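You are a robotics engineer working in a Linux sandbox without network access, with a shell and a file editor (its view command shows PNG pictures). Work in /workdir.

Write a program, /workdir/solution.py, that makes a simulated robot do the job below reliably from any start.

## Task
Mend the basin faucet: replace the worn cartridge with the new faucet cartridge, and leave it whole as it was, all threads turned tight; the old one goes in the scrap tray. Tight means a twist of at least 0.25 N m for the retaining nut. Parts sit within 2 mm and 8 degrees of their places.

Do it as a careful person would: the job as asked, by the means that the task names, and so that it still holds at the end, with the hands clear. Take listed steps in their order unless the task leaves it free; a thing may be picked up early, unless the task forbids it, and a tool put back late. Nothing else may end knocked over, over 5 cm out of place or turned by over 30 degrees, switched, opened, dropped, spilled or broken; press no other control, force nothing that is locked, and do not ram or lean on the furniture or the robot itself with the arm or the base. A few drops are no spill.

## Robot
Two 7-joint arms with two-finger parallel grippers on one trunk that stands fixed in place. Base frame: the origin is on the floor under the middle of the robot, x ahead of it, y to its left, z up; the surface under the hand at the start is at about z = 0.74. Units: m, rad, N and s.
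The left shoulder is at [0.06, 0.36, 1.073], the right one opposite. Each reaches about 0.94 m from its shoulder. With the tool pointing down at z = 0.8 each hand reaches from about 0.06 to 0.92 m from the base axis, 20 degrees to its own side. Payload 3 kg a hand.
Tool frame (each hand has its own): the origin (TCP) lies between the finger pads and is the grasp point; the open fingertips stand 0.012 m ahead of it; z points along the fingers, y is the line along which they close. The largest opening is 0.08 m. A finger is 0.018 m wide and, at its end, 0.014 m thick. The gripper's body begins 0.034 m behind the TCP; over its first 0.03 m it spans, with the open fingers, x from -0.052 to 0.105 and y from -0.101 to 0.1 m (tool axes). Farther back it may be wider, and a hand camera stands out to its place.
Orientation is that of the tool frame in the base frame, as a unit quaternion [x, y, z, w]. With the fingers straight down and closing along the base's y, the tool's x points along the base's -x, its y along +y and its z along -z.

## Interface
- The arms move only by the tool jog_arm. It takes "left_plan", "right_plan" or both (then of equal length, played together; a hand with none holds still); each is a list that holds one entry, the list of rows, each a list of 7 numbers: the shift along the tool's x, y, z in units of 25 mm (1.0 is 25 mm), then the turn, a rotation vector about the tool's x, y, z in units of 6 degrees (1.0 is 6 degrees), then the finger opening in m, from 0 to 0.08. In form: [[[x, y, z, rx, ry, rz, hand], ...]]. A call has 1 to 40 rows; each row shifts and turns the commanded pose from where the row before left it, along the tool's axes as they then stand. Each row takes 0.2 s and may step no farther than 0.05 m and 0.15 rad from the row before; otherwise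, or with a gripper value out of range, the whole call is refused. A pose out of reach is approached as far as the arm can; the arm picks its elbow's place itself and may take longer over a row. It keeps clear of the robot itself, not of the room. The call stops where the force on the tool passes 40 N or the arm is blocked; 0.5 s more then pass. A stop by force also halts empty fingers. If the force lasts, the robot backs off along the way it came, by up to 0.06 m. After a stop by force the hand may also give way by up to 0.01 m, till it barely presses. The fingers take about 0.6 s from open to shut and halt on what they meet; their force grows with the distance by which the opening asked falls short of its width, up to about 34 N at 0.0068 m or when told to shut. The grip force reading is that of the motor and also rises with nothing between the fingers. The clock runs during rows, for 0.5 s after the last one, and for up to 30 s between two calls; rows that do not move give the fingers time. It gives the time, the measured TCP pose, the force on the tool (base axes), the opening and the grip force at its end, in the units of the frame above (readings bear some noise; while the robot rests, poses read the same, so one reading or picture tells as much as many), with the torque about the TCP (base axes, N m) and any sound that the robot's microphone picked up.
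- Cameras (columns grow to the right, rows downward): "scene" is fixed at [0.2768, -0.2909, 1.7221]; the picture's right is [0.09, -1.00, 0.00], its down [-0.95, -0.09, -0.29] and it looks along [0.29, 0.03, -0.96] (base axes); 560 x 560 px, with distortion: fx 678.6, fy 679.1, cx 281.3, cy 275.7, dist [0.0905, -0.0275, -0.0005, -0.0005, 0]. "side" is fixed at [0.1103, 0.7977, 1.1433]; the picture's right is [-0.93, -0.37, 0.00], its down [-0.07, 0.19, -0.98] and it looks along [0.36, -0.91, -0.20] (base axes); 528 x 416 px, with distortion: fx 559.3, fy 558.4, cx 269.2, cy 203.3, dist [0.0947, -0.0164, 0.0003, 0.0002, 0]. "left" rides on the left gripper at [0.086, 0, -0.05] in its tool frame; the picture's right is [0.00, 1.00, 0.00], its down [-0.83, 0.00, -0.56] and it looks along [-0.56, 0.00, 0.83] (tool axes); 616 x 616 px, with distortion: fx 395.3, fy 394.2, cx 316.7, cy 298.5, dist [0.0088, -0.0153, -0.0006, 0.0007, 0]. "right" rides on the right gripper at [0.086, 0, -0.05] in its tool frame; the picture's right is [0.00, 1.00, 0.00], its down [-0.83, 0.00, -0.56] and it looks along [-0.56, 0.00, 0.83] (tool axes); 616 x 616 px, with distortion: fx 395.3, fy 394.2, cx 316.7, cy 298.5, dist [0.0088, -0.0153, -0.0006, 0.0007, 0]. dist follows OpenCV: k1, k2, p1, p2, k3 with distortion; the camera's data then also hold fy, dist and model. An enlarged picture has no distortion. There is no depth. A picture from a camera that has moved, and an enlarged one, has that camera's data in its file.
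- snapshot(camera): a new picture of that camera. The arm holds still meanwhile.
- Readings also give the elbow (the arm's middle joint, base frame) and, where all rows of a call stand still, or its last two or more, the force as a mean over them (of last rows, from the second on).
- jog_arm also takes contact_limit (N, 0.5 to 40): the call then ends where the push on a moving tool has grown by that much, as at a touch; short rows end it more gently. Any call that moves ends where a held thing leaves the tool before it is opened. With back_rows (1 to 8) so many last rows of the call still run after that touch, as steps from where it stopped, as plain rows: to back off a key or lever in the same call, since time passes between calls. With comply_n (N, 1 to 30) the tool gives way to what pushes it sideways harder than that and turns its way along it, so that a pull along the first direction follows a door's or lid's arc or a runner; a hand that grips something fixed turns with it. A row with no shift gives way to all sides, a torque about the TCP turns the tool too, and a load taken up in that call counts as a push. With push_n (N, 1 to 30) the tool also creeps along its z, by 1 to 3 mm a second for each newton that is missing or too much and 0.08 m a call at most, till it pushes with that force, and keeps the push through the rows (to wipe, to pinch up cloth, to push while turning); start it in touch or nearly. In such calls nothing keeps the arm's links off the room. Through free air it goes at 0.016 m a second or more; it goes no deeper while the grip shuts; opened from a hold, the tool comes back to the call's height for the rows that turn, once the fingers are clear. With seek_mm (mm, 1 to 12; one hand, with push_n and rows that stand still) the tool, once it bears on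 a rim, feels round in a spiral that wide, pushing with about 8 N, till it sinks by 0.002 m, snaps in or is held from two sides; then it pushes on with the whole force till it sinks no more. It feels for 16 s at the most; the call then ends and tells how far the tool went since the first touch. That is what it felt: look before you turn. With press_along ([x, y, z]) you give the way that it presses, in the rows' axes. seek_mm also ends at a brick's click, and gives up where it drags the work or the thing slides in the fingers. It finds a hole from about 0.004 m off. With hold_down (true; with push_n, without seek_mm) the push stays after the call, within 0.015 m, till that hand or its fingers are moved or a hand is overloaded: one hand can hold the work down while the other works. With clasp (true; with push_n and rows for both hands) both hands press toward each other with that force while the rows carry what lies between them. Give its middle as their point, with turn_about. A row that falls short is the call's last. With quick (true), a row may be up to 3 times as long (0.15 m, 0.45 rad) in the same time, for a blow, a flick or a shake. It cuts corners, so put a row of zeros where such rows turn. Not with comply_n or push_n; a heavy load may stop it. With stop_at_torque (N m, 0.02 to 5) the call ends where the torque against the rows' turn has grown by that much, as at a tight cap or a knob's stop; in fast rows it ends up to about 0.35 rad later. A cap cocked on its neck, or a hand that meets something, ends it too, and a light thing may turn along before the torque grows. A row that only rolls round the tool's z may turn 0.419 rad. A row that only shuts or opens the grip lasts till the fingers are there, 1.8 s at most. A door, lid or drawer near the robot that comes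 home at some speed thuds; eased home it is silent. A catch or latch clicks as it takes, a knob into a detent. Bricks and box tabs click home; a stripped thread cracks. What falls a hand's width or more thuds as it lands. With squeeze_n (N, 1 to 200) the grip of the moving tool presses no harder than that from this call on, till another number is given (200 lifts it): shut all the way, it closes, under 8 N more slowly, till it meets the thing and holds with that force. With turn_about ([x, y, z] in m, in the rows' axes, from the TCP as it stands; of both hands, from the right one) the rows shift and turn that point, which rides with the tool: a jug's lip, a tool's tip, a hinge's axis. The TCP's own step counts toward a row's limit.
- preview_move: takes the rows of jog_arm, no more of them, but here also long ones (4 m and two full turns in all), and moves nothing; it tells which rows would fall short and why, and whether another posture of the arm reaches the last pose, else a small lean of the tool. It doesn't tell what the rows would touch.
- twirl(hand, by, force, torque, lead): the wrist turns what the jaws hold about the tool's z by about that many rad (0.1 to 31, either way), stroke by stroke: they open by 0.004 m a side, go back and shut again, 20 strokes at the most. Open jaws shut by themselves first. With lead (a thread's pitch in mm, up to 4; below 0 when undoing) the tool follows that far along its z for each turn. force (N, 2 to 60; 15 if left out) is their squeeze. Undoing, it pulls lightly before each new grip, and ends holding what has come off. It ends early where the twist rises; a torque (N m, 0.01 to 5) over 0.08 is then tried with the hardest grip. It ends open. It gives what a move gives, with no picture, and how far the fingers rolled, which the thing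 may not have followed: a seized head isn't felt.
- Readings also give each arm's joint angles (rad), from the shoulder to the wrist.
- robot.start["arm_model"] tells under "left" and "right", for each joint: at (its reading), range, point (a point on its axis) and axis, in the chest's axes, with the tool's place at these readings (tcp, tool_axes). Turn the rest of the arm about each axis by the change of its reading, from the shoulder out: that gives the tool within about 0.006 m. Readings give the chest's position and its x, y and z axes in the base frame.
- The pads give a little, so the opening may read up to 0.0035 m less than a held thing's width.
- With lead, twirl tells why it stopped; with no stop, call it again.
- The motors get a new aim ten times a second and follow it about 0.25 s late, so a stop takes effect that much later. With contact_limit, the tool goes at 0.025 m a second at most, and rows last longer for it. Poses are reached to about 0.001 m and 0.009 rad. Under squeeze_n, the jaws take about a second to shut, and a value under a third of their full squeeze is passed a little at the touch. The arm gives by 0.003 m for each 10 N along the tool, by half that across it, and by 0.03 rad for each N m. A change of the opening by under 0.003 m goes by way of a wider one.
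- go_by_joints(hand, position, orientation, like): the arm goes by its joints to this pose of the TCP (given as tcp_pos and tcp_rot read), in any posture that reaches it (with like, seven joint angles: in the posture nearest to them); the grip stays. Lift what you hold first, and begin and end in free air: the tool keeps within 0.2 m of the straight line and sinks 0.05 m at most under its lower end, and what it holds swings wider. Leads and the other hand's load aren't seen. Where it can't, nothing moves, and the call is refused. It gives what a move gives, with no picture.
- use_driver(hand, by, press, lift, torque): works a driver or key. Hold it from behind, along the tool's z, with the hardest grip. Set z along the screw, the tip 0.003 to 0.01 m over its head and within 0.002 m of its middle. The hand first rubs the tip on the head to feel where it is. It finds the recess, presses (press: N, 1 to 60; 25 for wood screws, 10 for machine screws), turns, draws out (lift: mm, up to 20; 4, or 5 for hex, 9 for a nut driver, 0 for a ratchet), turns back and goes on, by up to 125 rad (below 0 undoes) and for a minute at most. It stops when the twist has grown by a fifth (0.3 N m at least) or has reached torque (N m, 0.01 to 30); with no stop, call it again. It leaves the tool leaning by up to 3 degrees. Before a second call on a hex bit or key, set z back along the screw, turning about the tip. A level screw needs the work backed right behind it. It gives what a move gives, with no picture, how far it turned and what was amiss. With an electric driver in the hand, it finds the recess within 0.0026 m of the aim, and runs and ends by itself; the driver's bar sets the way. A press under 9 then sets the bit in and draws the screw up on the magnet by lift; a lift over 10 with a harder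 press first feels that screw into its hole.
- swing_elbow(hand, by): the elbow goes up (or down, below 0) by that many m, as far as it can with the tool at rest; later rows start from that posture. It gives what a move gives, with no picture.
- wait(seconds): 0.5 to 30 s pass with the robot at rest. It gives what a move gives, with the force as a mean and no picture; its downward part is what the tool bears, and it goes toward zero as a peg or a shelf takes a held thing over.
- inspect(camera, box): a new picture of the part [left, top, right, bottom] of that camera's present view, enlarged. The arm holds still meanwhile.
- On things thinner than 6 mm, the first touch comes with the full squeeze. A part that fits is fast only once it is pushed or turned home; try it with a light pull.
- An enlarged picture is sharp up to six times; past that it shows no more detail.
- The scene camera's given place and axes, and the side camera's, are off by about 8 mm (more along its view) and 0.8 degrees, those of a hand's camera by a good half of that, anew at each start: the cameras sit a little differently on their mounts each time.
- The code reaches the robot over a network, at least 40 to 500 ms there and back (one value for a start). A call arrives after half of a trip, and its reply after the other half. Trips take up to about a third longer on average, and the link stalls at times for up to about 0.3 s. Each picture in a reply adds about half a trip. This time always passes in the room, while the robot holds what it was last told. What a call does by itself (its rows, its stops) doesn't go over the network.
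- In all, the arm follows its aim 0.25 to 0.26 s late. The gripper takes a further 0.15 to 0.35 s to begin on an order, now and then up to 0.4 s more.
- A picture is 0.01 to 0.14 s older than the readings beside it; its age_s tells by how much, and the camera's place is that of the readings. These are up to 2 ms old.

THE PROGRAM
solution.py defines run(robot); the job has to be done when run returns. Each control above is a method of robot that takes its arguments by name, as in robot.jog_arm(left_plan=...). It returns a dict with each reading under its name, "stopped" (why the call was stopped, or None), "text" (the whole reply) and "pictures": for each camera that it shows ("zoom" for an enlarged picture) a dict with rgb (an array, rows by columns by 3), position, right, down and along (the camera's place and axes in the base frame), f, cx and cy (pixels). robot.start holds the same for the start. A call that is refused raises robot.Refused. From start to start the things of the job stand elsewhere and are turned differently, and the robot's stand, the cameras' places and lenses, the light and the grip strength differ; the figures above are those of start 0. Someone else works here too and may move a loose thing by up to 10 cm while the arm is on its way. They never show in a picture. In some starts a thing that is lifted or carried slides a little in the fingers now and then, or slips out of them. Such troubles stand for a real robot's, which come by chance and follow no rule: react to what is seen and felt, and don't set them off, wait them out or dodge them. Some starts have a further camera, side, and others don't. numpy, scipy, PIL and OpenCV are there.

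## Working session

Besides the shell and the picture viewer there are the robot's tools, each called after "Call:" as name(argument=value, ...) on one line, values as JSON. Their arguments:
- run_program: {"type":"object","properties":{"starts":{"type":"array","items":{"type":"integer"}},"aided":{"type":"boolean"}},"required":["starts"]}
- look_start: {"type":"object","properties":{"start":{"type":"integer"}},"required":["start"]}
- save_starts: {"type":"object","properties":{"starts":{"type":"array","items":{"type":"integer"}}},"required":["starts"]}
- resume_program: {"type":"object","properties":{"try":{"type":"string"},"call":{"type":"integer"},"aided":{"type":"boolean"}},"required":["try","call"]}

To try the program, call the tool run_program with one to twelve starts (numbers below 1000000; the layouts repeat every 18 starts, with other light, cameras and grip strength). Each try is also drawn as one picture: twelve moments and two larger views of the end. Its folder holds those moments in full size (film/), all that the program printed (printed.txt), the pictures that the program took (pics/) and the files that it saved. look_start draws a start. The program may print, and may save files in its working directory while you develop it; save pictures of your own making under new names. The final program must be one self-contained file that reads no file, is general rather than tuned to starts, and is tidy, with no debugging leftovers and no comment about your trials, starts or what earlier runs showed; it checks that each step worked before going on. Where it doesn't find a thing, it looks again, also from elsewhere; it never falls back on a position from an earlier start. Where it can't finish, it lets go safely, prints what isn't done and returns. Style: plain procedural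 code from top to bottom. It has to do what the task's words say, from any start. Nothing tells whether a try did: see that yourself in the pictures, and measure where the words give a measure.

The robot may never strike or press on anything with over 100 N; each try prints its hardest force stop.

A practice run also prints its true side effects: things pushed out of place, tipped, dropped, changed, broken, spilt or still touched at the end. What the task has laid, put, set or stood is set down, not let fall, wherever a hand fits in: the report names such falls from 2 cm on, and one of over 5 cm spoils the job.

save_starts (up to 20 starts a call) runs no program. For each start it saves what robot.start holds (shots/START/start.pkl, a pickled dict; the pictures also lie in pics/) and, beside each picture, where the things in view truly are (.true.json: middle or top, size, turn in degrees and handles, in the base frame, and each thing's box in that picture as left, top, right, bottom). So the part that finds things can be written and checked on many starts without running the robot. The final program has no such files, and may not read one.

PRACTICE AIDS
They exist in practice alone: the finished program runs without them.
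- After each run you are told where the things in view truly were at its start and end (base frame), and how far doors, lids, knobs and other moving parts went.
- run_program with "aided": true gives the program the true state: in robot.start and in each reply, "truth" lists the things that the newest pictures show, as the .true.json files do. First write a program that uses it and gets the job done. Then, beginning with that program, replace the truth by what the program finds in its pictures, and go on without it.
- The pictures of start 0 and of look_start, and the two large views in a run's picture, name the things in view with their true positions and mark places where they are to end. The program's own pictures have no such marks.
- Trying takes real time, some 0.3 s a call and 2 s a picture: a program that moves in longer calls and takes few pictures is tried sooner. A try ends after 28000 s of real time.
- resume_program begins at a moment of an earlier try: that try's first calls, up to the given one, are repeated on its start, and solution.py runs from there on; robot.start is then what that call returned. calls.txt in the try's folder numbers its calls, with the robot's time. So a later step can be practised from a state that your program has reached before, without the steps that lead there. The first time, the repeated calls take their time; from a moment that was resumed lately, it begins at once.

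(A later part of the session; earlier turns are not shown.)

```bash
cd /workdir && cat dev/p/d_map.py dev/p/e_faucet.py
```

```text
# ---------------------------------------------------------------- room on the table

def cells(job, points):
    return (np.asarray(points)[..., :2] - job.corner) / CELL


def map_table(job, views):
    """Heights of what stands about: space is empty where some picture shows the table through it."""
    levels = np.arange(0, 0.28, 0.01)
    grid = job.corner + CELL * np.stack(np.meshgrid(np.arange(MAP_SIZE), np.arange(MAP_SIZE)), -1)
    empty = np.zeros((len(levels), MAP_SIZE, MAP_SIZE), bool)
    bare = np.zeros((MAP_SIZE, MAP_SIZE), np.uint8)
    for view in views:
        table = shade(job, view, "table") > 0.5
        clear = table | (shade(job, view, "red") > 0.5) | (shade(job, view, "blue") > 0.5)
        masks = cv2.morphologyEx(np.uint8(np.dstack([table, clear])), cv2.MORPH_CLOSE, np.ones((5, 5)))
        masks = cv2.morphologyEx(masks, cv2.MORPH_OPEN, np.ones((11, 11)))
        for index, level in enumerate(levels):
            points = np.dstack([grid, np.full(bare.shape, job.table + level)])
            seen = cv2.remap(masks, np.float32(project(view, points)), None, cv2.INTER_NEAREST)
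            empty[index] |= seen[..., 1] > 0
            if index == 0:
                bare |= seen[..., 0]
    _, labels, stats, _ = cv2.connectedComponentsWithStats(cv2.morphologyEx(bare, cv2.MORPH_OPEN, np.ones((5, 5))))
    bare = np.uint8(labels == 1 + stats[1:, cv2.CC_STAT_AREA].argmax())
    top = cv2.fillConvexPoly(np.zeros_like(bare), cv2.convexHull(cv2.findNonZero(bare)), 1)
    job.edge_distance = cv2.distanceTransform(top, cv2.DIST_L2, 5) * CELL
    heights = np.float32(np.where(empty.any(0), levels[empty.argmax(0)], levels[-1]))
    depth = cv2.distanceTransform(np.uint8(heights > 0), cv2.DIST_L2, 5) * CELL
    heights = np.minimum(heights, np.maximum(0.088, 2 * depth))
    faucet = footprint(job, placed(job.faucet.solids, job.faucet.position, job.faucet.axes))
    heights[(job.edge_distance < 0.02) | (cv2.dilate(faucet, np.ones((9, 9))) > 0)] = 0
    beside_robot = (grid - job.top[:2]) @ job.outward[:2] > 0.19
    heights[(job.edge_distance == 0) & beside_robot] = 0.15
    job.heights = cv2.morphologyEx(heights, cv2.MORPH_OPEN, np.ones((3, 3)))


def footprint(job, solids):
    heights = np.zeros((MAP_SIZE, MAP_SIZE), np.float32)
    for solid in solids:
        outline = cv2.convexHull(np.int32(np.round(cells(job, solid))))
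        top = float(solid[:, 2].max() - job.table)
        heights = np.maximum(heights, cv2.fillConvexPoly(np.zeros_like(heights), outline, top))
    return heights


def height_map(job, spread, without=()):
    """Heights of all things but those named and the held one, each widened by spread."""
    solids = []
    for item in (job.faucet, job.tray, *job.parts):
        if item.position is not None and all(item is not other for other in (job.held, *without)):
            solids += placed(item.solids, item.position, item.axes)
    size = 2 * round(spread / CELL) + 1
    return cv2.dilate(np.maximum(job.heights, footprint(job, solids)),
                      cv2.getStructuringElement(cv2.MORPH_ELLIPSE, (size, size)))


def lattice(xs, ys, zs):
    return np.stack(np.meshgrid(xs, ys, zs), -1).reshape(-1, 3)


def hand_points(opening):
    """Points on the side of the hand that may meet something, in tool axes."""
    points = [lattice(np.linspace(-0.052, 0.105, 17), np.linspace(-0.101, 0.101, 21), [-0.034]),
              lattice([-0.06, 0.11], np.linspace(-0.101, 0.101, 11), [-0.064, -0.1])]
    for z, thickness in ((FINGERTIP, 0.014), (-0.008, 0.017), (-0.022, 0.024)):
        ys = opening / 2 + np.linspace(0, thickness, 3)
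        points.append(lattice([-0.009, 0, 0.009], np.r_[ys, -ys], [z]))
    return np.vstack(points)


def part_points(part, position, axes):
    """Points all over a part."""
    points = []
    for solid in placed(part.solids, position, axes):
        half = len(solid) // 2
        ends = solid[:half:1 + half // 16], solid[half::1 + half // 16]
        points += [ends[0] + share * (ends[1] - ends[0]) for share in np.linspace(0, 1, 6)]
    return np.vstack(points)


def map_value(job, grid, points):
    index = np.clip(np.int32(np.round(cells(job, points))), 0, MAP_SIZE - 1)
    return grid[index[..., 1], index[..., 0]]


def clearance(job, heights, points, position, axes):
    """How far these points of the tool are above whatever is under them."""
    points = position + points @ axes.T
    return (points[:, 2] - job.table - map_value(job, heights, points)).min()


def travel(job, goal, axes, margin=0.012):
    """Goes to the goal, or to the lowest safe place above it. What it holds stays as low as it can."""
    heights = height_map(job, 0.012)
    points = hand_points(max(job.opening, reading(job, "grip_width")))
    if job.held:
        points = np.vstack([points, part_points(job.held, *job.in_hand)])
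    neutral = downward(job.neutral)
    first, last = turn_between(neutral, job.aim_axes), turn_between(neutral, axes)
    count = 2 + int(max(np.linalg.norm((goal - job.aim)[:2]) / 0.008, np.linalg.norm(last - first) / 0.07))
    path = [(job.aim + share * (goal - job.aim), neutral @ turned(first + share * (last - first)))
            for share in np.linspace(0, 1, count)]
    floors = np.array([pose[0][2] - clearance(job, heights, points, *pose) + margin for pose in path])
    floors[0], floors[-1] = max(floors[0], job.aim[2]), max(floors[-1], goal[2])
    levels = np.minimum(np.maximum.accumulate(floors), np.maximum.accumulate(floors[::-1])[::-1])
    levels = np.maximum(levels[1:], levels[:-1]) if job.held else np.full(count - 1, floors.max())
    poses, begin = [], 0
    for end in range(1, count):
        if end in (count // 2, count - 1) and np.linalg.norm(last - first) > 2 or end == count - 1 \
                or np.ptp(levels[begin:end + 1]) > 0.015:
            level = levels[begin:end].max()
            poses += [(np.r_[path[i][0][:2], level], path[i][1]) for i in (begin, end)]
            begin = end
    poses.append((np.r_[goal[:2], floors[-1]], axes))
    return fly(job, *poses)


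# ---------------------------------------------------------------- the faucet

def draw_back(job, hand):
    """Takes a hand up and back toward its shoulder."""
    use_hand(job, hand)
    home = shoulder(job, hand)
    raised = np.r_[job.aim[:2], max(job.aim[2] + 0.01, job.table + 0.3)]
    fly(job, (raised, job.aim_axes), (home + 0.33 * heading(yaw_of(job.aim - home)) + 0.08 * UP, job.aim_axes))


def spot_lever(job, camera, picture):
    """The middle and yaw of the red and blue dots on the lever, checked in an enlarged picture; or None."""
    level = job.table + LEVER_SEAT + HUB_HEIGHT
    view = as_view(picture)
    for marks in dot_pairs(view, scale_at(view, at_height(view, view.centre, level)))[:4]:
        guess = at_height(view, marks[:2], level)
        close = enlarge(job, camera, view, guess, 0.04)
        for close_marks in dot_pairs(close, scale_at(close, guess))[:1]:
            red, blue = at_height(close, dot_pixels(close_marks), level)
            if abs(np.linalg.norm(red - blue) / DOT_GAP - 1) < 0.2:
                return (red + blue) / 2, yaw_of(red - blue) - np.pi / 2
    return None


def find_faucet(job):
    found = spot_lever(job, "scene", job.robot.start["pictures"]["scene"])
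    if not found:
        for hand in ("left", "right"):
            draw_back(job, hand)
        found = spot_lever(job, "scene", job.robot.snapshot(camera="scene")["pictures"]["scene"])
    for hand, inward in (("left", -1), ("right", 1)):
        for reach, bearing in ((0.36, 0), (0.52, 0), (0.42, 0.5 * inward)):
            if not found:
                use_hand(job, hand)
                place = shoulder(job, hand) * [1, 1, 0] + reach * heading(bearing) + UP * (job.table + 0.36)
                fly(job, (place, downward(bearing)))
                found = spot_lever(job, hand, job.robot.snapshot(camera=hand)["pictures"][hand])
                draw_back(job, hand)
    if not found:
        raise GiveUp("the faucet was not found")
    job.top, job.yaw = found
    hand, idle = sorted(("left", "right"), key=lambda side: np.linalg.norm(shoulder(job, side) - job.top))
    draw_back(job, idle)
    use_hand(job, hand)
    job.neutral = yaw_of(job.top - shoulder(job, hand))


def fit_camera(job, sights, height_doubt):
    """Solves for the camera's error on its mount and the lever's dots, from pictures of them from several sides."""
    def misfit(x):
        dots = x[6:9] + np.outer([0.5, -0.5], heading(x[9] + np.pi / 2)) * DOT_GAP
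        errors = [(project(corrected(view, x[:6]), dots) - pixels) / scale_at(view, job.top) / 0.0001
                  for view, pixels in sights]
        return np.r_[np.ravel(errors), x[:3] / 0.005, x[3:6] / 0.008, (x[8] - job.top[2]) / height_doubt]

    x = least_squares(misfit, np.r_[job.mount, job.top, job.yaw], x_scale=0.001, loss="soft_l1", f_scale=2).x
    job.mount, job.top, job.yaw = x[:6], x[6:9], x[9]


def measure_faucet(job):
    """Looks at the lever from several sides and touches it. Gives the pictures."""
    views, sights = [], []
    job.opening = 0.08
    over = job.top - 0.02 * heading(job.yaw)
    fly(job, (np.r_[over[:2], max(job.aim[2], over[2] + 0.15)], downward(job.yaw)))
    for ahead, height, turn in ((-0.01, 0.11, 0), (0, 0.08, -1.1), (0, 0.05, -1.1), (-0.03, 0.05, 0),
                                (0, 0.05, 1.1), (0, 0.08, 1.1)):
        yaw = job.neutral + np.clip(wrap(job.yaw - job.neutral) + turn, -WRIST_RANGE, WRIST_RANGE)
        fly(job, (job.top + ahead * heading(job.yaw) + height * UP, downward(yaw)))
        view = as_view(job.robot.snapshot(camera=job.hand)["pictures"][job.hand])
        views.append(view)
        scale = scale_at(view, job.top)
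        for marks in dot_pairs(view, scale):
            if np.linalg.norm(marks[:2] - project(corrected(view, job.mount), job.top)) < 0.04 * scale:
                sights.append((view, dot_pixels(marks)))
                fit_camera(job, sights, 0.01)
                break
    if len(sights) < 4:
        raise GiveUp("the lever's dots were not seen from near")
    job.opening = 0
    fly(job, (job.top + 0.03 * UP, downward(job.yaw)))
    if not lower_to(job, job.top[2] - 0.012, force=3, step=0.0012):
        raise GiveUp("the lever was not felt")
    job.top[2] = tool_pose(job)[0][2] - FINGERTIP
    shift(job, 0.04 * UP)
    fit_camera(job, sights, 0.0001)
    job.table = job.top[2] - LEVER_SEAT - HUB_HEIGHT
    job.corner = job.top[:2] - CELL * MAP_SIZE / 2
    job.outward = heading(job.yaw + np.pi / 2) * np.sign(heading(job.yaw + np.pi / 2) @ job.top)
    job.faucet.position, job.faucet.axes = np.r_[job.top[:2], job.table], turned(UP * (job.yaw + np.pi))
    for part in (job.lever, job.nut, job.old):
        seat(job, part)
    return [corrected(view, job.mount) for view in views]


def seat(job, part):
    part.position, part.axes = job.faucet.position + UP * part.seat, job.faucet.axes


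def survey(job):
    """Pictures of the table in front of the faucet and beside it."""
    views = []
    job.opening = 0.08
    for inward in (-0.02, 0.2):
        place = job.faucet.position - 0.15 * heading(job.yaw) - inward * job.outward + 0.28 * UP
        fly(job, (np.r_[job.aim[:2], place[2]], job.aim_axes), (place, downward(job.yaw)))
        views.append(look(job))
    return views


def learn_table_colour(job, views):
    values = []
    around = job.faucet.position + lattice(np.linspace(0.05, 0.2, 20), np.linspace(-0.2, 0.2, 40), [0]) @ job.faucet.axes.T
    for view in views:
        pixels = project(view, around)
        values.append(sample(tints(view), pixels[in_picture(view, pixels)]))
    job.table_tint = np.median(np.vstack(values), axis=0)
```

```bash
cd /workdir && cat dev/p/f_find.py
```

```text
# ---------------------------------------------------------------- fitting a shape to a picture

def depth_inside(view, solids, pixels):
    """By how many pixels each pixel lies inside the outline of the solids."""
    depth = np.full(len(pixels), -1e4)
    for solid in solids:
        corners = project(view, solid)
        corners = corners[cv2.convexHull(np.float32(corners), returnPoints=False)[:, 0]]
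        normals = (np.roll(corners, -1, axis=0) - corners)[:, ::-1] * [-1, 1]
        normals /= np.linalg.norm(normals, axis=1, keepdims=True) + 1e-9
        depth = np.maximum(depth, (pixels @ normals.T - (corners * normals).sum(1)).min(1))
    return depth


def outline_depth(view, item, pose, pixels):
    return np.minimum(depth_inside(view, placed(item.coloured, *pose), pixels),
                      -depth_inside(view, placed(item.pale, *pose), pixels))


def pixels_round(view, item, pose, margin, stride):
    corners = project(view, np.vstack(placed(item.solids, *pose)))
    low, high = np.clip([corners.min(0) - margin, corners.max(0) + margin], -300, 900)
    return lattice(np.arange(low[0], high[0] + 1, stride), np.arange(low[1], high[1] + 1, stride), [0])[:, :2]


def visible(view, pixels):
    columns, rows = np.clip(pixels, 0, np.array(view.hidden.shape[::-1]) - 1).astype(int).T
    return in_picture(view, pixels) & (view.hidden[rows, columns] == 0)


def edge_points(view, image, item, pose, reach):
    """The sharpest edges of the image within reach of the thing's outline. A mask counts where it falls outward."""
    stride = max(1.0, item.radius * scale_at(view, pose[0]) / 30)
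    pixels = pixels_round(view, item, pose, stride, stride)
    depth = outline_depth(view, item, pose, pixels)
    pixels, depth = pixels[np.abs(depth) < stride / 2], depth[np.abs(depth) < stride / 2]
    if len(pixels) == 0:
        return pixels
    inward = np.stack([outline_depth(view, item, pose, pixels + nudge) - depth for nudge in 0.1 * np.eye(2)], 1) / 0.1
    steps = np.linspace(-1, 1, 49) * max(reach * scale_at(view, pose[0]), 2.5)
    lines = pixels[:, None] + (steps - depth[:, None])[..., None] * inward[:, None]
    values = sample(image, lines)
    rise = values[:, 6:] - values[:, :-6]
    rise = np.linalg.norm(rise, axis=2) if image.ndim == 3 else cv2.blur(rise, (5, 1))
    best = rise.argmax(1)
    points = lines[np.arange(len(lines)), best + 3]
    sharp = rise.max(1) > 0.2 * np.percentile(rise.max(1), 80)
    return points[(best > 0) & (best < rise.shape[1] - 1) & sharp & visible(view, points)]


def moved(item, pose, frame, doubt, x):
    """The pose shifted along the frame's axes and turned about them, by x times each doubt that is not zero."""
    change = np.array(doubt, float)
    change[change > 0] *= x
    pivot, turn = pose[0] + pose[1][:, 2] * max(item.hold, item.middle), turned(frame @ change[3:])
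    return pivot + frame @ change[:3] + turn @ (pose[0] - pivot), turn @ pose[1]


def fit_pose(view, mask, item, pose, frame, doubt, reach):
    """Moves the pose till the thing's outline lies on the edges of the mask, then on those of the picture."""
    def misfit(x, points, allowance):
        errors = outline_depth(view, item, moved(item, pose, frame, doubt, x), points) / scale_at(view, pose[0])
        return np.r_[errors / (1 + (errors / allowance) ** 2) ** 0.25 / 0.0002 * np.sqrt(30 / len(points)), x]

    x = np.zeros(np.count_nonzero(doubt))
    picture = cv2.GaussianBlur(np.float32(view.rgb), (0, 0), 0.7)
    for image, span in ((mask, reach), (mask, reach / 2), (mask, 0.003), (picture, 0.001), (picture, 0.0007)):
        points = edge_points(view, image, item, moved(item, pose, frame, doubt, x), span)
        if len(points) > 20:
            x = least_squares(misfit, x, args=(points, span / 4), method="lm", max_nfev=60, xtol=1e-3, ftol=1e-3).x
    return moved(item, pose, frame, doubt, x)


def fit_lever(lever, sights, pose, frame, doubt):
    """The lever's pose that gives its dots the marks seen in these views."""
    def misfit(x):
        dots, errors = placed(lever.dots, *moved(lever, pose, frame, doubt, x)), [x]
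        for view, marks in sights:
            rims = [project(view, dot) for dot in dots]
            expected = dot_marks(*[(rim.mean(0), np.cov(rim.T, bias=True) / 2) for rim in rims])
            errors.append((expected - marks) / scale_at(view, pose[0]) / DOT_NOISE)
        return np.concatenate(errors)

    fits = [least_squares(misfit, [0, 0, 0, 0, pitch, 0], method="lm") for pitch in (-2, -1, 0, 1, 2)]
    return moved(lever, pose, frame, doubt, min(fits, key=lambda fit: fit.cost).x)


def agreement(view, mask, item, pose, fineness=20):
    """How well the thing in this pose explains the mask, from 0 to 1. It is low too if little of it is in sight."""
    scale = scale_at(view, pose[0])
    pixels = pixels_round(view, item, pose, 0.008 * scale, max(1, item.radius * scale / fineness))
    depth, shown = outline_depth(view, item, pose, pixels), visible(view, pixels)
    inside, seen = (depth > 0) & shown, (sample(mask, pixels) > 0.5) & shown & (depth > -0.008 * scale)
    return (inside & seen).sum() / max((inside | seen).sum(), 0.4 * (depth > 0).sum(), 1)


def best_pose(view, mask, item, poses, fineness=20):
    return max(poses, key=lambda pose: agreement(view, mask, item, pose, fineness))


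# ---------------------------------------------------------------- finding things

def screened(job, view, item):
    """The view, knowing what else may hide a thing on the table."""
    solids = [solid for other in (job.faucet, job.tray, *job.parts) if other is not item and other.position is not None
              for solid in placed(other.solids, *(held_pose(job) if other is job.held else (other.position, other.axes)))]
    result = SimpleNamespace(**vars(view))
    result.hidden = view.hidden | shadow(view, [solid for solid in solids if solid[:, 2].max() > job.table + 0.033])
    return result


def held_pose(job):
    position, axes = tool_pose(job)
    return position + axes @ job.in_hand[0], axes @ job.in_hand[1]


def in_tray(job, point):
    return job.tray.position is not None and \
        (np.abs((point - job.tray.position) @ job.tray.axes)[:2] < [0.068, 0.053]).all()


def resting_poses(job, item, centre, lying, yaws):
    """The thing standing or lying with its middle over that point, turned to each yaw."""
    on_plate = (np.abs((centre - job.faucet.position) @ job.faucet.axes)[:2] < PLATE[:2]).all()
    level = job.table + (0 if item is job.tray else PLATE[2] if on_plate else TRAY_FLOOR * in_tray(job, centre))
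    centre = np.r_[centre[:2], level + (item.radius if lying else item.middle)]
    all_axes = [turned(UP * yaw) @ turned([0, np.pi / 2 * lying, 0]) for yaw in yaws]
    return [(centre - item.middle * axes[:, 2], axes) for axes in all_axes]


def middle_of(item, pose=None):
    position, axes = pose or (item.position, item.axes)
    return position + item.middle * axes[:, 2]


def spot(job, item, view):
    """Notes where the view shows the thing on the table; tells whether it does."""
    if item is job.lever:
        return spot_dots(job, view)
    view, mask = screened(job, view, item), shade(job, view, item.colour)
    blobs = cv2.morphologyEx(np.uint8(mask > 0.5), cv2.MORPH_OPEN, np.ones((3, 3)))
    _, _, stats, middles = cv2.connectedComponentsWithStats(blobs)
    best = LIKENESS, None
    for area, pixel in zip(stats[1:, cv2.CC_STAT_AREA], middles[1:]):
        centre = at_height(view, pixel, job.table + item.middle)
        offset = (centre - job.faucet.position) @ job.faucet.axes
        if not 0.25 < area / np.pi / (item.radius * scale_at(view, centre)) ** 2 < 4 \
                or offset[0] < -0.1 or np.linalg.norm(offset) > 0.45:
            continue
        for lying in ((False,) if item is job.tray else (False, True)):
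            guess = centre
            for count, fineness, reach in ((12, 12, 0.6 * item.radius), (36, 40, 0.25 * item.radius)):
                poses = resting_poses(job, item, guess, lying, np.arange(count) * 2 * np.pi / count)
                pose = fit_pose(view, mask, item, best_pose(view, mask, item, poses, fineness), np.eye(3),
                                [0.03, 0.03, 0, 0, 0, 0.3], reach)
                guess = middle_of(item, pose)
            score = agreement(view, mask, item, pose) - 0.05 * lying
            if score > best[0] and stands_free(job, view, item, pose):
                best = score, pose
            if score > 0.88:
                break
    if best[1]:
        item.position, item.axes = best[1]
    return bool(best[1])


def stands_free(job, view, item, pose):
    """Whether the table or the tray shows round the thing, as it does not round a printed picture."""
    scale = scale_at(view, pose[0])
    pixels = pixels_round(view, item, pose, 0.025 * scale, 4)
    depth = depth_inside(view, placed(item.solids, *pose), pixels) / scale
    pixels = pixels[(depth < -0.003) & (depth > -0.025) & visible(view, pixels)]
    ground = np.maximum(shade(job, view, "table"), shade(job, view, "red"))
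    return len(pixels) > 0 and sample(ground, pixels).mean() > 0.15


def sight_dots(job, near, within):
    """An enlarged view of the lever's dots with their marks, in a list; it is empty if none show near that point."""
    view = look(job)
    scale = scale_at(view, near)
    for marks in dot_pairs(view, scale)[:4]:
        offset = (marks[:2] - project(view, near)) / scale
        if np.linalg.norm(offset) < within:
            point = near + offset @ view.axes[:2]
            close = corrected(enlarge(job, job.hand, view, point, 0.02), job.mount)
            for close_marks in dot_pairs(close, scale_at(close, point))[:1]:
                return [(close, close_marks)]
    return []


def lever_from_dots(view, marks, level):
    """The pose of an upright lever whose dots show so at that level."""
    red, blue = at_height(view, dot_pixels(marks), level)
    return (red + blue) / 2 - HUB_HEIGHT * UP, turned(UP * (yaw_of(red - blue) + np.pi / 2))


def top_of(pose):
    return pose[0] + HUB_HEIGHT * pose[1][:, 2]


def measure_lever(job):
    """Looks at the lever from above and at a slant, and notes how it stands or leans; tells whether it is there."""
    lever, sights = job.lever, []
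    top = top_of((lever.position, lever.axes))
    overlook(job, top, top[2] - job.table + 0.15)
    sights += sight_dots(job, top, 0.045)
    if not sights:
        return False
    pose = lever_from_dots(*sights[0], top[2])
    yaw = job.neutral + np.clip(wrap(back_yaw(pose[1]) - job.neutral), -WRIST_RANGE, WRIST_RANGE)
    travel(job, top_of(pose) + 0.04 * UP, downward(yaw))
    sights += sight_dots(job, top_of(pose), 0.04)
    lever.position, lever.axes = fit_lever(lever, sights, pose, pose[1], [0.03, 0.03, 0.03, 0.2, 0.5, 0.5])
    if tilt_of(lever.axes) < 0.07:
        lever.position, lever.axes = lever_from_dots(*sights[-1], top_of((lever.position, lever.axes))[2])
    return True


def spot_dots(job, view):
    level = job.table + HUB_HEIGHT
    for marks in dot_pairs(view, scale_at(view, at_height(view, view.centre, level))):
        pose = lever_from_dots(view, marks, level)
        offset = (pose[0] - job.faucet.position) @ job.faucet.axes
        if offset[0] > -0.07 and np.linalg.norm(offset) < 0.45:
            job.lever.position, job.lever.axes = pose
            return True
    return False


def overlook(job, point, height):
    """Brings the camera straight over the point."""
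    heights, points = height_map(job, 0.012), hand_points(0.08)
    now = yaw_of(-job.aim_axes[:, 0])
    options = []
    for yaw in wrist_yaws(job, np.radians(20)):
        axes = downward(yaw, -0.35)
        position = np.r_[point[:2], job.table + height] - axes @ CAMERA_PLACE
        cost = 0.01 * abs(wrap(yaw - now)) + 0.015 * (yaw - job.neutral) ** 2
        options.append((cost - min(clearance(job, heights, points, position, axes), 0.06), position, axes))
    job.opening = 0.08
    travel(job, *min(options, key=lambda option: option[0])[1:])


def find(job, item):
    """Looks for a thing on the table, first where it was and then from other places, and measures it from above."""
    front = job.faucet.position - 0.12 * heading(job.yaw)
    points = [front + offset for offset in (0, -0.2 * job.outward, 0.1 * job.outward,
                                            0.13 * heading(job.yaw) - 0.2 * job.outward, 0.15 * heading(job.yaw))]
    if item.position is not None:
        points.insert(0, middle_of(item))
    for index, point in enumerate(points):
        overlook(job, point, 0.33 if index else 0.26)
        for _ in range(3):
            if not spot(job, item, look(job)):
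                break
            if np.linalg.norm((middle_of(item) - point)[:2]) < 0.012:
                if measure_lever(job) if item is job.lever \
                        else spot(job, item, look(job, middle_of(item), 2.5 * item.radius)):
                    return
                break
            point = middle_of(item)
            overlook(job, point, 0.26)
    raise GiveUp("the " + item.name + " was not found")


def check_place(job, item):
    """Measures a thing again from near by, if enough of it is in sight; tells whether it may still be there."""
    pose = item.position, item.axes
    if item is job.lever:
        sights = sight_dots(job, top_of(pose), 0.01)
        if sights:
            item.position, item.axes = fit_lever(item, sights, pose, np.eye(3), [0.005, 0.005, 1e-4, 1e-3, 1e-3, 0.1])
        return bool(sights)
    view = look(job) if over_faucet(job, item) else screened(job, look(job), item)
    pixels = pixels_round(view, item, pose, 0, 3)
    if visible(view, pixels[outline_depth(view, item, pose, pixels) > 0]).mean() < 0.45:
        return True
    mask = shade(job, view, item.colour)
    pose = fit_pose(view, mask, item, pose, np.eye(3), [0.005, 0.005, 0, 0, 0, 0], 0.005)
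    there = agreement(view, mask, item, pose) > LIKENESS
    if there:
        item.position, item.axes = pose
    return there


def over_faucet(job, part):
    return np.linalg.norm((part.position - job.faucet.position)[:2]) < 0.06 and part.position[2] > job.table + 0.05


def on_axis(job, part):
    return over_faucet(job, part) and np.linalg.norm((part.position - job.faucet.position)[:2]) < 0.008 \
        and tilt_of(part.axes) < 0.12


def find_on_faucet(job, part):
    """Looks whether the part is on the faucet, and notes how it sits."""
    seat(job, part)
    if part is job.lever:
        return measure_lever(job) and over_faucet(job, part)
    job.opening = 0.08
    travel(job, part.position + UP * (part.hold + 0.06), downward(job.yaw))
    view = look(job, middle_of(part), 0.055)
    mask = shade(job, view, part.colour)
    poses = [(part.position + UP * rise, part.axes) for rise in np.arange(0, 0.031, 0.003)]
    pose = fit_pose(view, mask, part, best_pose(view, mask, part, poses), np.eye(3), [0.0005, 0.0005, 0.01, 0, 0, 0], 0.004)
    part.position, part.axes = pose
    return agreement(view, mask, part, pose) > LIKENESS


def measure_held(job):
    """Measures how the part sits in the fingers now; tells whether it could."""
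    part, (position, axes), pose = job.held, tool_pose(job), held_pose(job)
    if part is job.lever:
        sights = sight_dots(job, top_of(pose), 0.04)
        if not sights:
            return False
        pose = fit_lever(part, sights, pose, axes, [0.001, 0.001, 0.008, 0.01, 0.5, 0.05])
    else:
        view = look(job)
        mask = shade(job, view, part.colour)
        poses = [(pose[0] - UP * slide, pose[1]) for slide in np.arange(-0.012, 0.018, 0.002)]
        pose = fit_pose(view, mask, part, best_pose(view, mask, part, poses), axes,
                        [0.0005, 0.001, 0.01, 0, 0.02, 0], 0.004)
        if agreement(view, mask, part, pose) < 0.75:
            return False
    job.in_hand = axes.T @ (pose[0] - position), axes.T @ pose[1]
    return True
```

```bash
cd /workdir && cat dev/p/g_handle.py
```

```text
# ---------------------------------------------------------------- taking a part

def wrist_yaws(job, step=np.radians(10)):
    return job.neutral + np.arange(-WRIST_RANGE, WRIST_RANGE + 1e-6, step)


def within_wrist(job, yaw):
    return abs(wrap(yaw - job.neutral)) <= WRIST_RANGE + 1e-6


def tilt_of(axes):
    return np.arccos(np.clip(axes[2, 2], -1, 1))


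def back_yaw(axes):
    """The way that a hand's camera looks, or the way from a part's front to its back."""
    return yaw_of(np.cross(UP, axes[:, 1] * np.sign(axes[2, 2] + 1e-9)))


def stroke_start(job, sense):
    """The hand's yaw at the start of a stroke on the nut; sense is 1 to do it up and -1 to undo it."""
    room = WRIST_RANGE - STROKE / 2
    return job.neutral + np.clip(wrap(job.yaw - job.neutral), -room, room) + sense * STROKE / 2


def fitting_axes(job, part, axes_in_hand):
    """How the hand must be turned to put the part on the faucet, or None if it can't be."""
    axes = job.faucet.axes @ axes_in_hand.T
    if part is job.nut:
        axes = turned(UP * (stroke_start(job, 1) - back_yaw(axes))) @ axes
    return axes if within_wrist(job, back_yaw(axes)) and tilt_of(-axes) < (0.06 if part is job.nut else 0.15) else None


def choose_grip(job, part):
    """The best way to grip a part as it stands or lies: the point, the tool's axes and the part's width there."""
    point, width, tilt = part.position + part.hold * part.axes[:, 2], part.width, tilt_of(part.axes)
    if part is job.lever:
        yaws = back_yaw(part.axes) + np.array([0, -0.5, 0.5, np.pi, 2.64, -2.64] if tilt < 0.1 else [0, np.pi])
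    elif np.sin(tilt) > (0.15 if part is job.nut else 0.6):
        point, width, yaws = middle_of(part), 2 * part.radius, yaw_of(part.axes[:, 2]) + np.array([0, np.pi])
    else:
        yaws = wrist_yaws(job) if part is job.nut else back_yaw(part.axes) + np.arange(4) * np.pi / 2
    heights = height_map(job, 0.004, without=[part])
    points, options = hand_points(width + FINGER_ROOM), []
    body = part_points(part, part.position, part.axes)
    for yaw in (yaw for yaw in yaws if within_wrist(job, yaw)):
        for pitch in PITCHES:
            axes = downward(yaw, pitch)
            room = min(clearance(job, heights, points, point, axes), ((body - point) @ axes[:, 2]).min() + 0.034)
            rise = np.clip(0.0015 - room, 0, part.spare)
            fitting = fitting_axes(job, part, axes.T @ part.axes)
            cost = 3 * (room + rise < 0) - 20 * min(room + rise, 0.0015) + 0.2 * abs(pitch)
            cost += 0.01 * abs(wrap(yaw - job.neutral)) + 10 * rise
            cost += 1 if fitting is None else 0.05 * abs(wrap(back_yaw(fitting) - job.yaw)) + tilt_of(-fitting)
            cost += min(tilt_of(downward(yaw, later) @ axes.T @ part.axes) for later in PITCHES)
            cost += 0.4 * sum(np.linalg.norm(turn_between(axes, other)) < 0.35 for other in job.failed_grips)
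            options.append((cost, point + rise * UP, axes))
    return *min(options, key=lambda option: option[0])[1:], width


def note_held(job, part):
    position, axes = tool_pose(job)
    job.held, job.in_hand = part, (axes.T @ (part.position - position), axes.T @ part.axes)


def grips(job, width):
    return width - 0.004 < reading(job, "grip_width") < width + 0.002


def grip(job, width):
    """Squeezes something that wide with full force, but no farther, so that it can't be shot from the fingers."""
    set_fingers(job, width - SQUEEZE)
    if grips(job, width):
        return True
    set_fingers(job, width + FINGER_ROOM)
    return False


def come_down(job, point, axes):
    """Lowers the open fingers round a part; tells whether they got there."""
    settle(job, np.r_[point[:2], job.aim[2]], axes)
    if lower_to(job, point[2], force=5, step=0.004):
        there = job.aim[2] < point[2] + 0.002
        shift(job, UP * (0.001 if there else 0.02))
        return there
    return True


def take_loose(job, part):
    point, axes, width = choose_grip(job, part)
    job.opening = width + FINGER_ROOM
    travel(job, point + 0.035 * UP, axes)
    before = part.position
    if not (check_place(job, part) and come_down(job, point + part.position - before, axes) and grip(job, width)):
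        job.failed_grips.append(axes)
        return False
    position, axes = tool_pose(job)
    part.position = part.position - axes[:, 1] * ((middle_of(part) - position) @ axes[:, 1])
    if width == job.new.width:
        part.axes = turned(UP * wrap(4 * (back_yaw(axes) - back_yaw(part.axes))) / 4) @ part.axes
    check_place(job, part)
    note_held(job, part)
    return True


def take_from_faucet(job, part):
    axes = downward(stroke_start(job, -1) if part is job.nut else back_yaw(part.axes))
    point = part.position + part.hold * UP
    job.opening = part.width + FINGER_ROOM
    travel(job, point + 0.03 * UP, axes)
    keep_elbow_in(job, [(point, axes), *[(point, downward(stroke_start(job, 1)))] * (part is job.nut)])
    if not come_down(job, point, axes):
        return False
    if part is job.nut:
        undo_nut(job)
    if not grip(job, part.width):
        return False
    part.position = tool_pose(job)[0] - part.hold * UP
    note_held(job, part)
    return True


def lift(job):
    """Raises the held part straight up till it is clear of what it stood on or in."""
    room = clearance(job, height_map(job, 0), part_points(job.held, *job.in_hand), job.aim, job.aim_axes)
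    stopped = shift(job, UP * max(0.014 - room, 0.005), step=0.005)
    if stopped:
        raise GiveUp("the " + job.held.name + " would not lift: " + stopped)


def carry(job, goal, axes):
    """Takes the held part to just above the goal, higher after each bump; tells whether it could be measured there."""
    for margin in (0.018, 0.035, 0.06, 0.1):
        arrived = travel(job, goal, axes, margin)
        if not arrived:
            shift(job, 0.01 * UP, step=0.003, contact_limit=12)
        measured = measure_held(job)
        if arrived:
            return measured
    raise GiveUp("the " + job.held.name + " kept bumping into something")


def release_opening(job):
    return min(float(reading(job, "grip_width")) + FINGER_ROOM, 0.08)


def release(job):
    part, job.held = job.held, None
    part.position, part.axes = held_pose(job)
    set_fingers(job, release_opening(job))
    shift(job, 0.03 * UP, step=0.01)


# ---------------------------------------------------------------- setting a part down

def parking_places(job, part):
    """Free places for a part and the hand around it, best first, as rows of cost, x, y and the hand's yaw."""
    scrap = footprint(job, placed([drum(0.035, 0, 0.075)], job.tray.position, np.eye(3)))
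    heights = np.maximum(height_map(job, 0.012, without=[part]), scrap)
    hold = max(part.hold, FINGERTIP)
    body = part_points(part, -UP * hold, np.eye(3)) * [1, -1, -1]
    points = np.vstack([hand_points(part.width + FINGER_ROOM), body])
    spots = job.faucet.position + lattice(*[np.arange(-0.32, 0.321, 0.008)] * 2, [0])
    offsets, edge = spots - job.faucet.position, map_value(job, job.edge_distance, spots)
    costs = (np.linalg.norm(offsets, axis=1) + 5 * np.maximum(offsets @ job.outward - 0.1, 0)
             + 2 * np.maximum(0.07 - edge, 0) + 5 * np.maximum(offsets @ heading(job.yaw) + 0.03, 0))
    usable = (map_value(job, heights, spots) == 0) & (edge > 0.038) & (costs < 0.6)
    spots, costs = spots[usable], costs[usable]
    places = []
    for yaw in wrist_yaws(job):
        world = spots[:, None] + UP * hold + points @ downward(yaw).T
        free = (world[..., 2] - job.table - map_value(job, heights, world) > -0.001).all(1)
        free &= (map_value(job, job.edge_distance, world[:, -len(body):]) > 0.005).all(1)
        places += [(cost + 0.015 * (yaw - job.neutral) ** 2, *spot[:2], yaw)
                   for cost, spot in zip(costs[free], spots[free])]
    if not places:
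        raise GiveUp("no room was found for the " + part.name)
    return np.array(sorted(places))[:3000]


def leave_room_for_nut(job, places):
    """The lever's parking places, each weighed with the best place that it leaves for the nut."""
    nuts = parking_places(job, job.nut)
    across = np.c_[-np.sin(nuts[:, 3]), np.cos(nuts[:, 3])]
    nut_and_fingers = nuts[:, None, 1:3] + [[-0.045], [0], [0.045]] * across[:, None]
    for place in places:
        handle = -heading(place[3])[:2]
        offsets = nut_and_fingers - place[1:3]
        gaps = np.linalg.norm(offsets - np.clip(offsets @ handle, 0, 0.08)[..., None] * handle, axis=2)
        place[0] += nuts[(gaps > [0.048, 0.066, 0.048]).all(1), 0].min(initial=1.0)
    return places[np.argsort(places[:, 0])]


def choose_set_down(job, places, level):
    """The hand's pose that stands the held part at one of the places, as upright as the hand can."""
    part, options = job.held, []
    body = part_points(part, *job.in_hand)
    points = np.vstack([hand_points(release_opening(job)), body])
    for pitch in PITCHES:
        lowest = (points @ downward(0, pitch)[2]).min()
        fall = (body @ downward(0, pitch)[2]).min() - lowest
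        for yaw in wrist_yaws(job) if fall < 0.012 else ():
            axes = downward(yaw, pitch)
            part_axes, middle = axes @ job.in_hand[1], axes @ middle_of(part, job.in_hand)
            turns = np.abs(wrap((yaw if part is job.nut else back_yaw(part_axes)) - places[:, 3]))
            costs = places[:, 0] + tilt_of(part_axes) + 10 * fall + 0.1 * turns
            options += [(cost, np.r_[place[1:3] - middle[:2], level - lowest], axes) for cost, place in zip(costs, places)]
    heights = height_map(job, 0.007)
    for _, position, axes in sorted(options, key=lambda option: option[0]):
        if clearance(job, heights, points, position, axes) > -0.001:
            return position, axes
    raise GiveUp("no way was found to set the " + job.held.name + " down")


def set_down(job, position):
    """Lowers the held part till it stands, and lets go of it."""
    if not lower_to(job, position[2] - 0.015):
        raise GiveUp("the " + job.held.name + " found nothing to stand on")
    if job.held is job.lever and tilt_of(held_pose(job)[1]) > 0.2:
        lower_to(job, job.table, force=14, step=0.002)
    release(job)


def park(job):
    places = parking_places(job, job.held)
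    if job.held is job.lever and on_axis(job, job.nut):
        places = leave_room_for_nut(job, places)
    places = places[np.unique(np.int32(np.geomspace(1, len(places), 60))) - 1]
    for _ in range(3):
        before = job.in_hand[1]
        position, axes = choose_set_down(job, places, job.table)
        carry(job, position, axes)
        if np.linalg.norm(turn_between(before, job.in_hand[1])) < 0.1:
            break
    set_down(job, position)


def put_in_tray(job):
    position, axes = choose_set_down(job, np.array([[0, *job.tray.position[:2], job.yaw]]), job.table + TRAY_FLOOR)
    carry(job, position + 0.045 * UP, axes)
    if check_place(job, job.tray):
        set_down(job, position)
    else:
        park(job)
        find(job, job.tray)
```

```bash
cd /workdir && cat dev/p/h_job.py dev/z_dev.py
```

```text
# ---------------------------------------------------------------- the nut's thread

def stroke(job, sense, step, **options):
    """Grips the nut and turns it; gives how far the hand turned and why it stopped."""
    before = tool_pose(job)[1]
    stopped = jog(job, [[0] * 7] * (not job.held) + roll_rows(sense * STROKE, step, 0), **options)
    job.held, job.opening = None, 0
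    return abs(turn_between(before, tool_pose(job)[1])[2]), stopped


def swing_back(job, sense, rise):
    """Opens the fingers and takes them round to the start of the next stroke."""
    job.opening, axes = job.nut.width + 0.012, downward(stroke_start(job, sense))
    jog(job, [[0] * 6 + [job.opening]] + roll_rows(turn_between(job.aim_axes, axes)[2], 0.3, job.opening))
    settle(job, job.faucet.position + UP * (NUT_SEAT + job.nut.hold + rise), axes)


def undo_nut(job):
    """Unscrews the nut till it follows a light pull."""
    rise = job.nut.position[2] - job.table - NUT_SEAT
    for _ in range(20):
        angle, _ = stroke(job, -1, 0.3)
        rise = min(rise + angle / (2 * np.pi) * THREAD_PITCH, max(rise, THREAD_LENGTH))
        if rise > THREAD_LENGTH - 0.0005 and grips(job, job.nut.width) \
                and not shift(job, 0.007 * UP, step=0.002, contact_limit=6):
            return
        swing_back(job, -1, rise)
    raise GiveUp("the nut would not come off")


def do_up_nut(job):
    """Screws the held nut down till a fresh grip can't turn it farther; tells whether it got so tight."""
    rise, resisted = THREAD_LENGTH, False
    for count in range(20):
        angle, stopped = stroke(job, 1, 0.135, stop_at_torque=TIGHT, **({} if count else {"push_n": 5}))
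        rise = max(rise - angle / (2 * np.pi) * THREAD_PITCH, 0)
        tight = resisted and "torque" in (stopped or "") and angle < 0.3
        resisted = "torque" in (stopped or "")
        if tight:
            break
        swing_back(job, 1, rise)
    set_fingers(job, job.nut.width + FINGER_ROOM)
    shift(job, 0.03 * UP, step=0.01)
    job.nut.position = job.faucet.position + UP * (NUT_SEAT + rise)
    return tight


# ---------------------------------------------------------------- putting a part on the faucet

def lower_into_place(job, lenient):
    """Lowers the held part onto its seat. Where it catches, it is raised a little and tried beside."""
    part = job.held
    seat_point = job.faucet.position + UP * part.seat
    for count, nudge in enumerate(NUDGES):
        if count % 3 == 0:
            axes = fitting_axes(job, part, job.in_hand[1])
            if axes is None:
                return False
            if count:
                lift(job)
            sits_well = carry(job, seat_point - axes @ job.in_hand[0], axes) \
                and job.in_hand[0][2] < part.hold + part.spare + 0.005
            if not sits_well and not lenient:
                return False
        axes = fitting_axes(job, part, job.in_hand[1])
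        if axes is None:
            return False
        goal = seat_point + axes @ (np.r_[nudge, 0] - job.in_hand[0] * [1, 0, 1])
        settle(job, np.r_[goal[:2], job.aim[2]], axes)
        lower_to(job, goal[2] - 0.003, force=3.5, step=0.0016)
        if tool_pose(job)[0][2] - goal[2] < part.slack:
            return True
        shift(job, 0.004 * UP, step=0.002)
    return False


def press_lever_home(job):
    """Presses the held lever onto the stem; tells whether it then withstands a light pull."""
    shift(job, -0.008 * UP, step=0.001, contact_limit=14)
    fast = bool(shift(job, 0.005 * UP, step=0.0006, contact_limit=2.5))
    shift(job, -0.012 * UP, step=0.001, contact_limit=14)
    return fast


def put_on_faucet(job):
    part = job.held
    job.fast = False
    job.fittings += 1
    if not lower_into_place(job, lenient=job.fittings > 2):
        lift(job)
        park(job)
    elif part is job.nut:
        job.fast = do_up_nut(job)
    else:
        job.fast = part is job.new or press_lever_home(job)
        release(job)


# ---------------------------------------------------------------- the job

def locate(job, part):
    """Finds a part that the hand has just let go of or lost."""
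    last_seen = np.r_[part.position[:2], job.table], part.axes
    if not (over_faucet(job, part) and find_on_faucet(job, part)):
        part.position, part.axes = last_seen
        find(job, part)


def bring(job, part, put, arrived):
    """Takes a part and puts it somewhere, then looks where it is; again till it has arrived."""
    job.failed_grips, job.fittings, job.fast = [], 0, False
    for _ in range(10):
        try:
            if (take_from_faucet if on_axis(job, part) else take_loose)(job, part):
                lift(job)
                put(job)
        except Slipped:
            job.held = None
            part.position, part.axes = held_pose(job)
            set_fingers(job, part.width + FINGER_ROOM)
            shift(job, 0.02 * UP, step=0.01)
        locate(job, part)
        if arrived(job, part):
            return
    raise GiveUp("the " + part.name + " could not be brought to its place")


def is_parked(job, part):
    return part.position[2] < job.table + 0.03 and tilt_of(part.axes) < 0.1 and not in_tray(job, part.position)


def is_scrapped(job, part):
    return part.position[2] < job.table + 0.03 and in_tray(job, middle_of(part))


def is_fitted(job, part):
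    fitted = job.fast and on_axis(job, part) and abs(part.position[2] - job.table - part.seat) < 0.0016 \
        and (part is not job.lever or abs(wrap(back_yaw(part.axes) - job.yaw)) < 0.12)
    if fitted:
        seat(job, part)
    return fitted


def look_over_the_work(job):
    find_faucet(job)
    views = measure_faucet(job) + survey(job)
    learn_table_colour(job, views[-2:])
    map_table(job, views)
    for item in (job.tray, job.new):
        for view in views[-2:]:
            spot(job, item, view)
    for item in (job.tray, job.new):
        find(job, item)


def mend_faucet(job):
    look_over_the_work(job)
    for part in (job.lever, job.nut):
        bring(job, part, park, is_parked)
        job.to_do.pop(0)
    find(job, job.tray)
    bring(job, job.old, put_in_tray, is_scrapped)
    job.to_do.pop(0)
    for part in (job.new, job.nut, job.lever):
        find(job, part)
        bring(job, part, put_on_faucet, is_fitted)
        job.to_do.pop(0)


def stand_clear(job):
    """Sets down what the hand may still hold, opens it and takes it away."""
    troubles = GiveUp, Slipped, job.robot.Refused
    with suppress(*troubles):
        if job.held:
            lift(job)
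            park(job)
    with suppress(*troubles):
        if job.held:
            lower_to(job, job.table, force=5, step=0.004)
    job.held = None
    with suppress(*troubles):
        set_fingers(job, 0.08)
        draw_back(job, job.hand)


def run(robot):
    job = SimpleNamespace(robot=robot, last=robot.start, mount=np.zeros(6), table=0.74, held=None, to_do=[
        "take the lever off", "take the nut off", "put the worn cartridge in the scrap tray",
        "put the new cartridge in", "screw the nut tight", "press the lever on"])
    make_things(job)
    use_hand(job, "right")
    try:
        mend_faucet(job)
    except (GiveUp, robot.Refused) as why:
        print("Stopped:", why)
        print("Not done:", "; ".join(job.to_do))
    stand_clear(job)


import pickle as _pickle, re as _re
JOB, _CALLS, _LINES = [], [], []
np.set_printoptions(linewidth=200, suppress=True)


def LOG(*a):
    _LINES.append("%6.1f #%d " % (_Proxy.t, len(_CALLS)) + " ".join(str(x) for x in a))


class _Proxy:
    t = 0

    def __init__(self, robot):
        self._r, self.start, self.Refused = robot, robot.start, robot.Refused

    def __getattr__(self, name):
        def call(**kw):
            r = getattr(self._r, name)(**kw)
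            rec = dict(r)
            if rec.get("pictures"):
                rec["pictures"] = {c: {**p, "rgb": cv2.imencode(".png", p["rgb"])[1]} for c, p in r["pictures"].items()}
            job = JOB[0] if JOB else None
            state = None
            if job is not None and rec.get("pictures"):
                state = dict(held=job.held and job.held.name, in_hand=getattr(job, "in_hand", None), hand=getattr(job, "hand", None),
                             last={k: v for k, v in job.last.items() if k != "pictures"},
                             things={t.name: (t.position, t.axes) for t in (job.faucet, job.tray, *job.parts)})
            _CALLS.append((name, kw, rec, state))
            _Proxy.t = r.get("time_s", _Proxy.t)
            if "right_elbow" in r and r["right_elbow"][1] < -0.405:
                LOG("ELBOW", r["right_elbow"])
            if "passed its limit" in (r.get("stopped") or ""):
                LOG("FORCE", r["stopped"][:80])
            odd = [l for l in r["text"].split("\n") if _re.search("heard|sound|click|thud|crack|short", l, _re.I)]
            if odd:
                LOG("TEXT", odd)
            return r
        return call


def _truth(name):
    name = {"lever": "faucet lever", "nut": "retaining nut", "new cartridge": "faucet cartridge"}.get(name, name)
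    for n, kw, r, st in _CALLS[::-1][:3]:
        for t in r.get("truth") or []:
            if t["name"] == name and "centre" in t and r.get("pictures"):
                axes = turned(UP * np.radians(t["yaw"] - (0 if name == "scrap tray" else 90)))
                off = {"faucet lever": [0.031, 0, 0.0157], "retaining nut": [0, 0, 0.012], "scrap tray": [0, 0, 0.0175]}.get(name, [0.0015, 0, 0.033])
                return np.array(t["centre"]) - axes @ off, axes, t["tilt"]


def _where(job, it):
    if it.position is None:
        return ""
    p, a = held_pose(job) if it is job.held else (it.position, it.axes)
    s = "%s at %s y%.0f t%.0f" % (it.name, ((p - job.faucet.position) @ job.faucet.axes * 1000).round(1), np.degrees(wrap(back_yaw(a) - job.yaw)), np.degrees(tilt_of(a)))
    t = _truth(it.name)
    if t:
        s += " ERR %s y%.1f truetilt %s" % (((p - t[0]) * 1000).round(1), np.degrees(wrap(back_yaw(a) - back_yaw(t[1]))), t[2])
    return s


def _trace(name, show):
    f = globals()[name]

    def g(*a, **k):
        if not JOB:
            JOB.append(a[0])
        try:
            r = f(*a, **k)
        except Exception as e:
            LOG("!!", name, repr(e))
            raise
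        s = show(r, *a, **k)
        if s is not None:
            LOG(name, s)
        return r
    globals()[name] = g


_trace("make_things", lambda r, j: None)
_trace("measure_faucet", lambda r, j: "%s %.2f" % (j.top.round(4), np.degrees(j.yaw)))
_trace("find", lambda r, j, it: _where(j, it))
_trace("find_on_faucet", lambda r, j, it: "%s %s" % (r, _where(j, it)))
_trace("check_place", lambda r, j, it: "%s %s" % (r, _where(j, it)))
_trace("measure_held", lambda r, j: "%s %s inhand %s" % (r, _where(j, j.held), (j.in_hand[0] * 1000).round(1)))
_trace("choose_grip", lambda r, j, it: "yaw %.0f pitch %.0f" % (np.degrees(back_yaw(r[1])), np.degrees(tilt_of(-r[1]))))
_trace("choose_set_down", lambda r, j, *a: "%s yaw %.0f pitch %.0f" % (((r[0] - j.faucet.position) @ j.faucet.axes).round(3), np.degrees(back_yaw(r[1])), np.degrees(tilt_of(-r[1]))))
_trace("take_loose", lambda r, j, it: None if r else "FAILED")
_trace("take_from_faucet", lambda r, j, it: None if r else "FAILED")
_trace("lower_to", lambda r, j, *a, **k: _where(j, j.held) if j.held and k.get("force") == 3.5 else None)
_trace("lower_into_place", lambda r, j, **k: r)
_trace("press_lever_home", lambda r, j: r)
_trace("stroke", lambda r, j, sense, *a, **k: "%.0f %s" % (np.degrees(r[0]), r[1][30:60]) if r[1] else None)
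_trace("do_up_nut", lambda r, j: r)
_trace("bring", lambda r, j, it, *a: "DONE " + it.name)
_trace("travel", lambda r, *a: None if r else "BUMP")
_trace("measure_lever", lambda r, j: None if r else "FAILED")
_trace("lift", lambda r, *a: None)
_run = run


def run(robot):
    try:
        _run(_Proxy(robot))
    except Exception:
        import traceback
        LOG(traceback.format_exc())
        print("CRASH")
    LOG("END")
    open("log.txt", "w").write("\n".join(_LINES) + "\n")
    _pickle.dump((_CALLS, {k: v for k, v in vars(JOB[0]).items() if k not in ("robot", "last")}), open("calls.pkl", "wb"))
```

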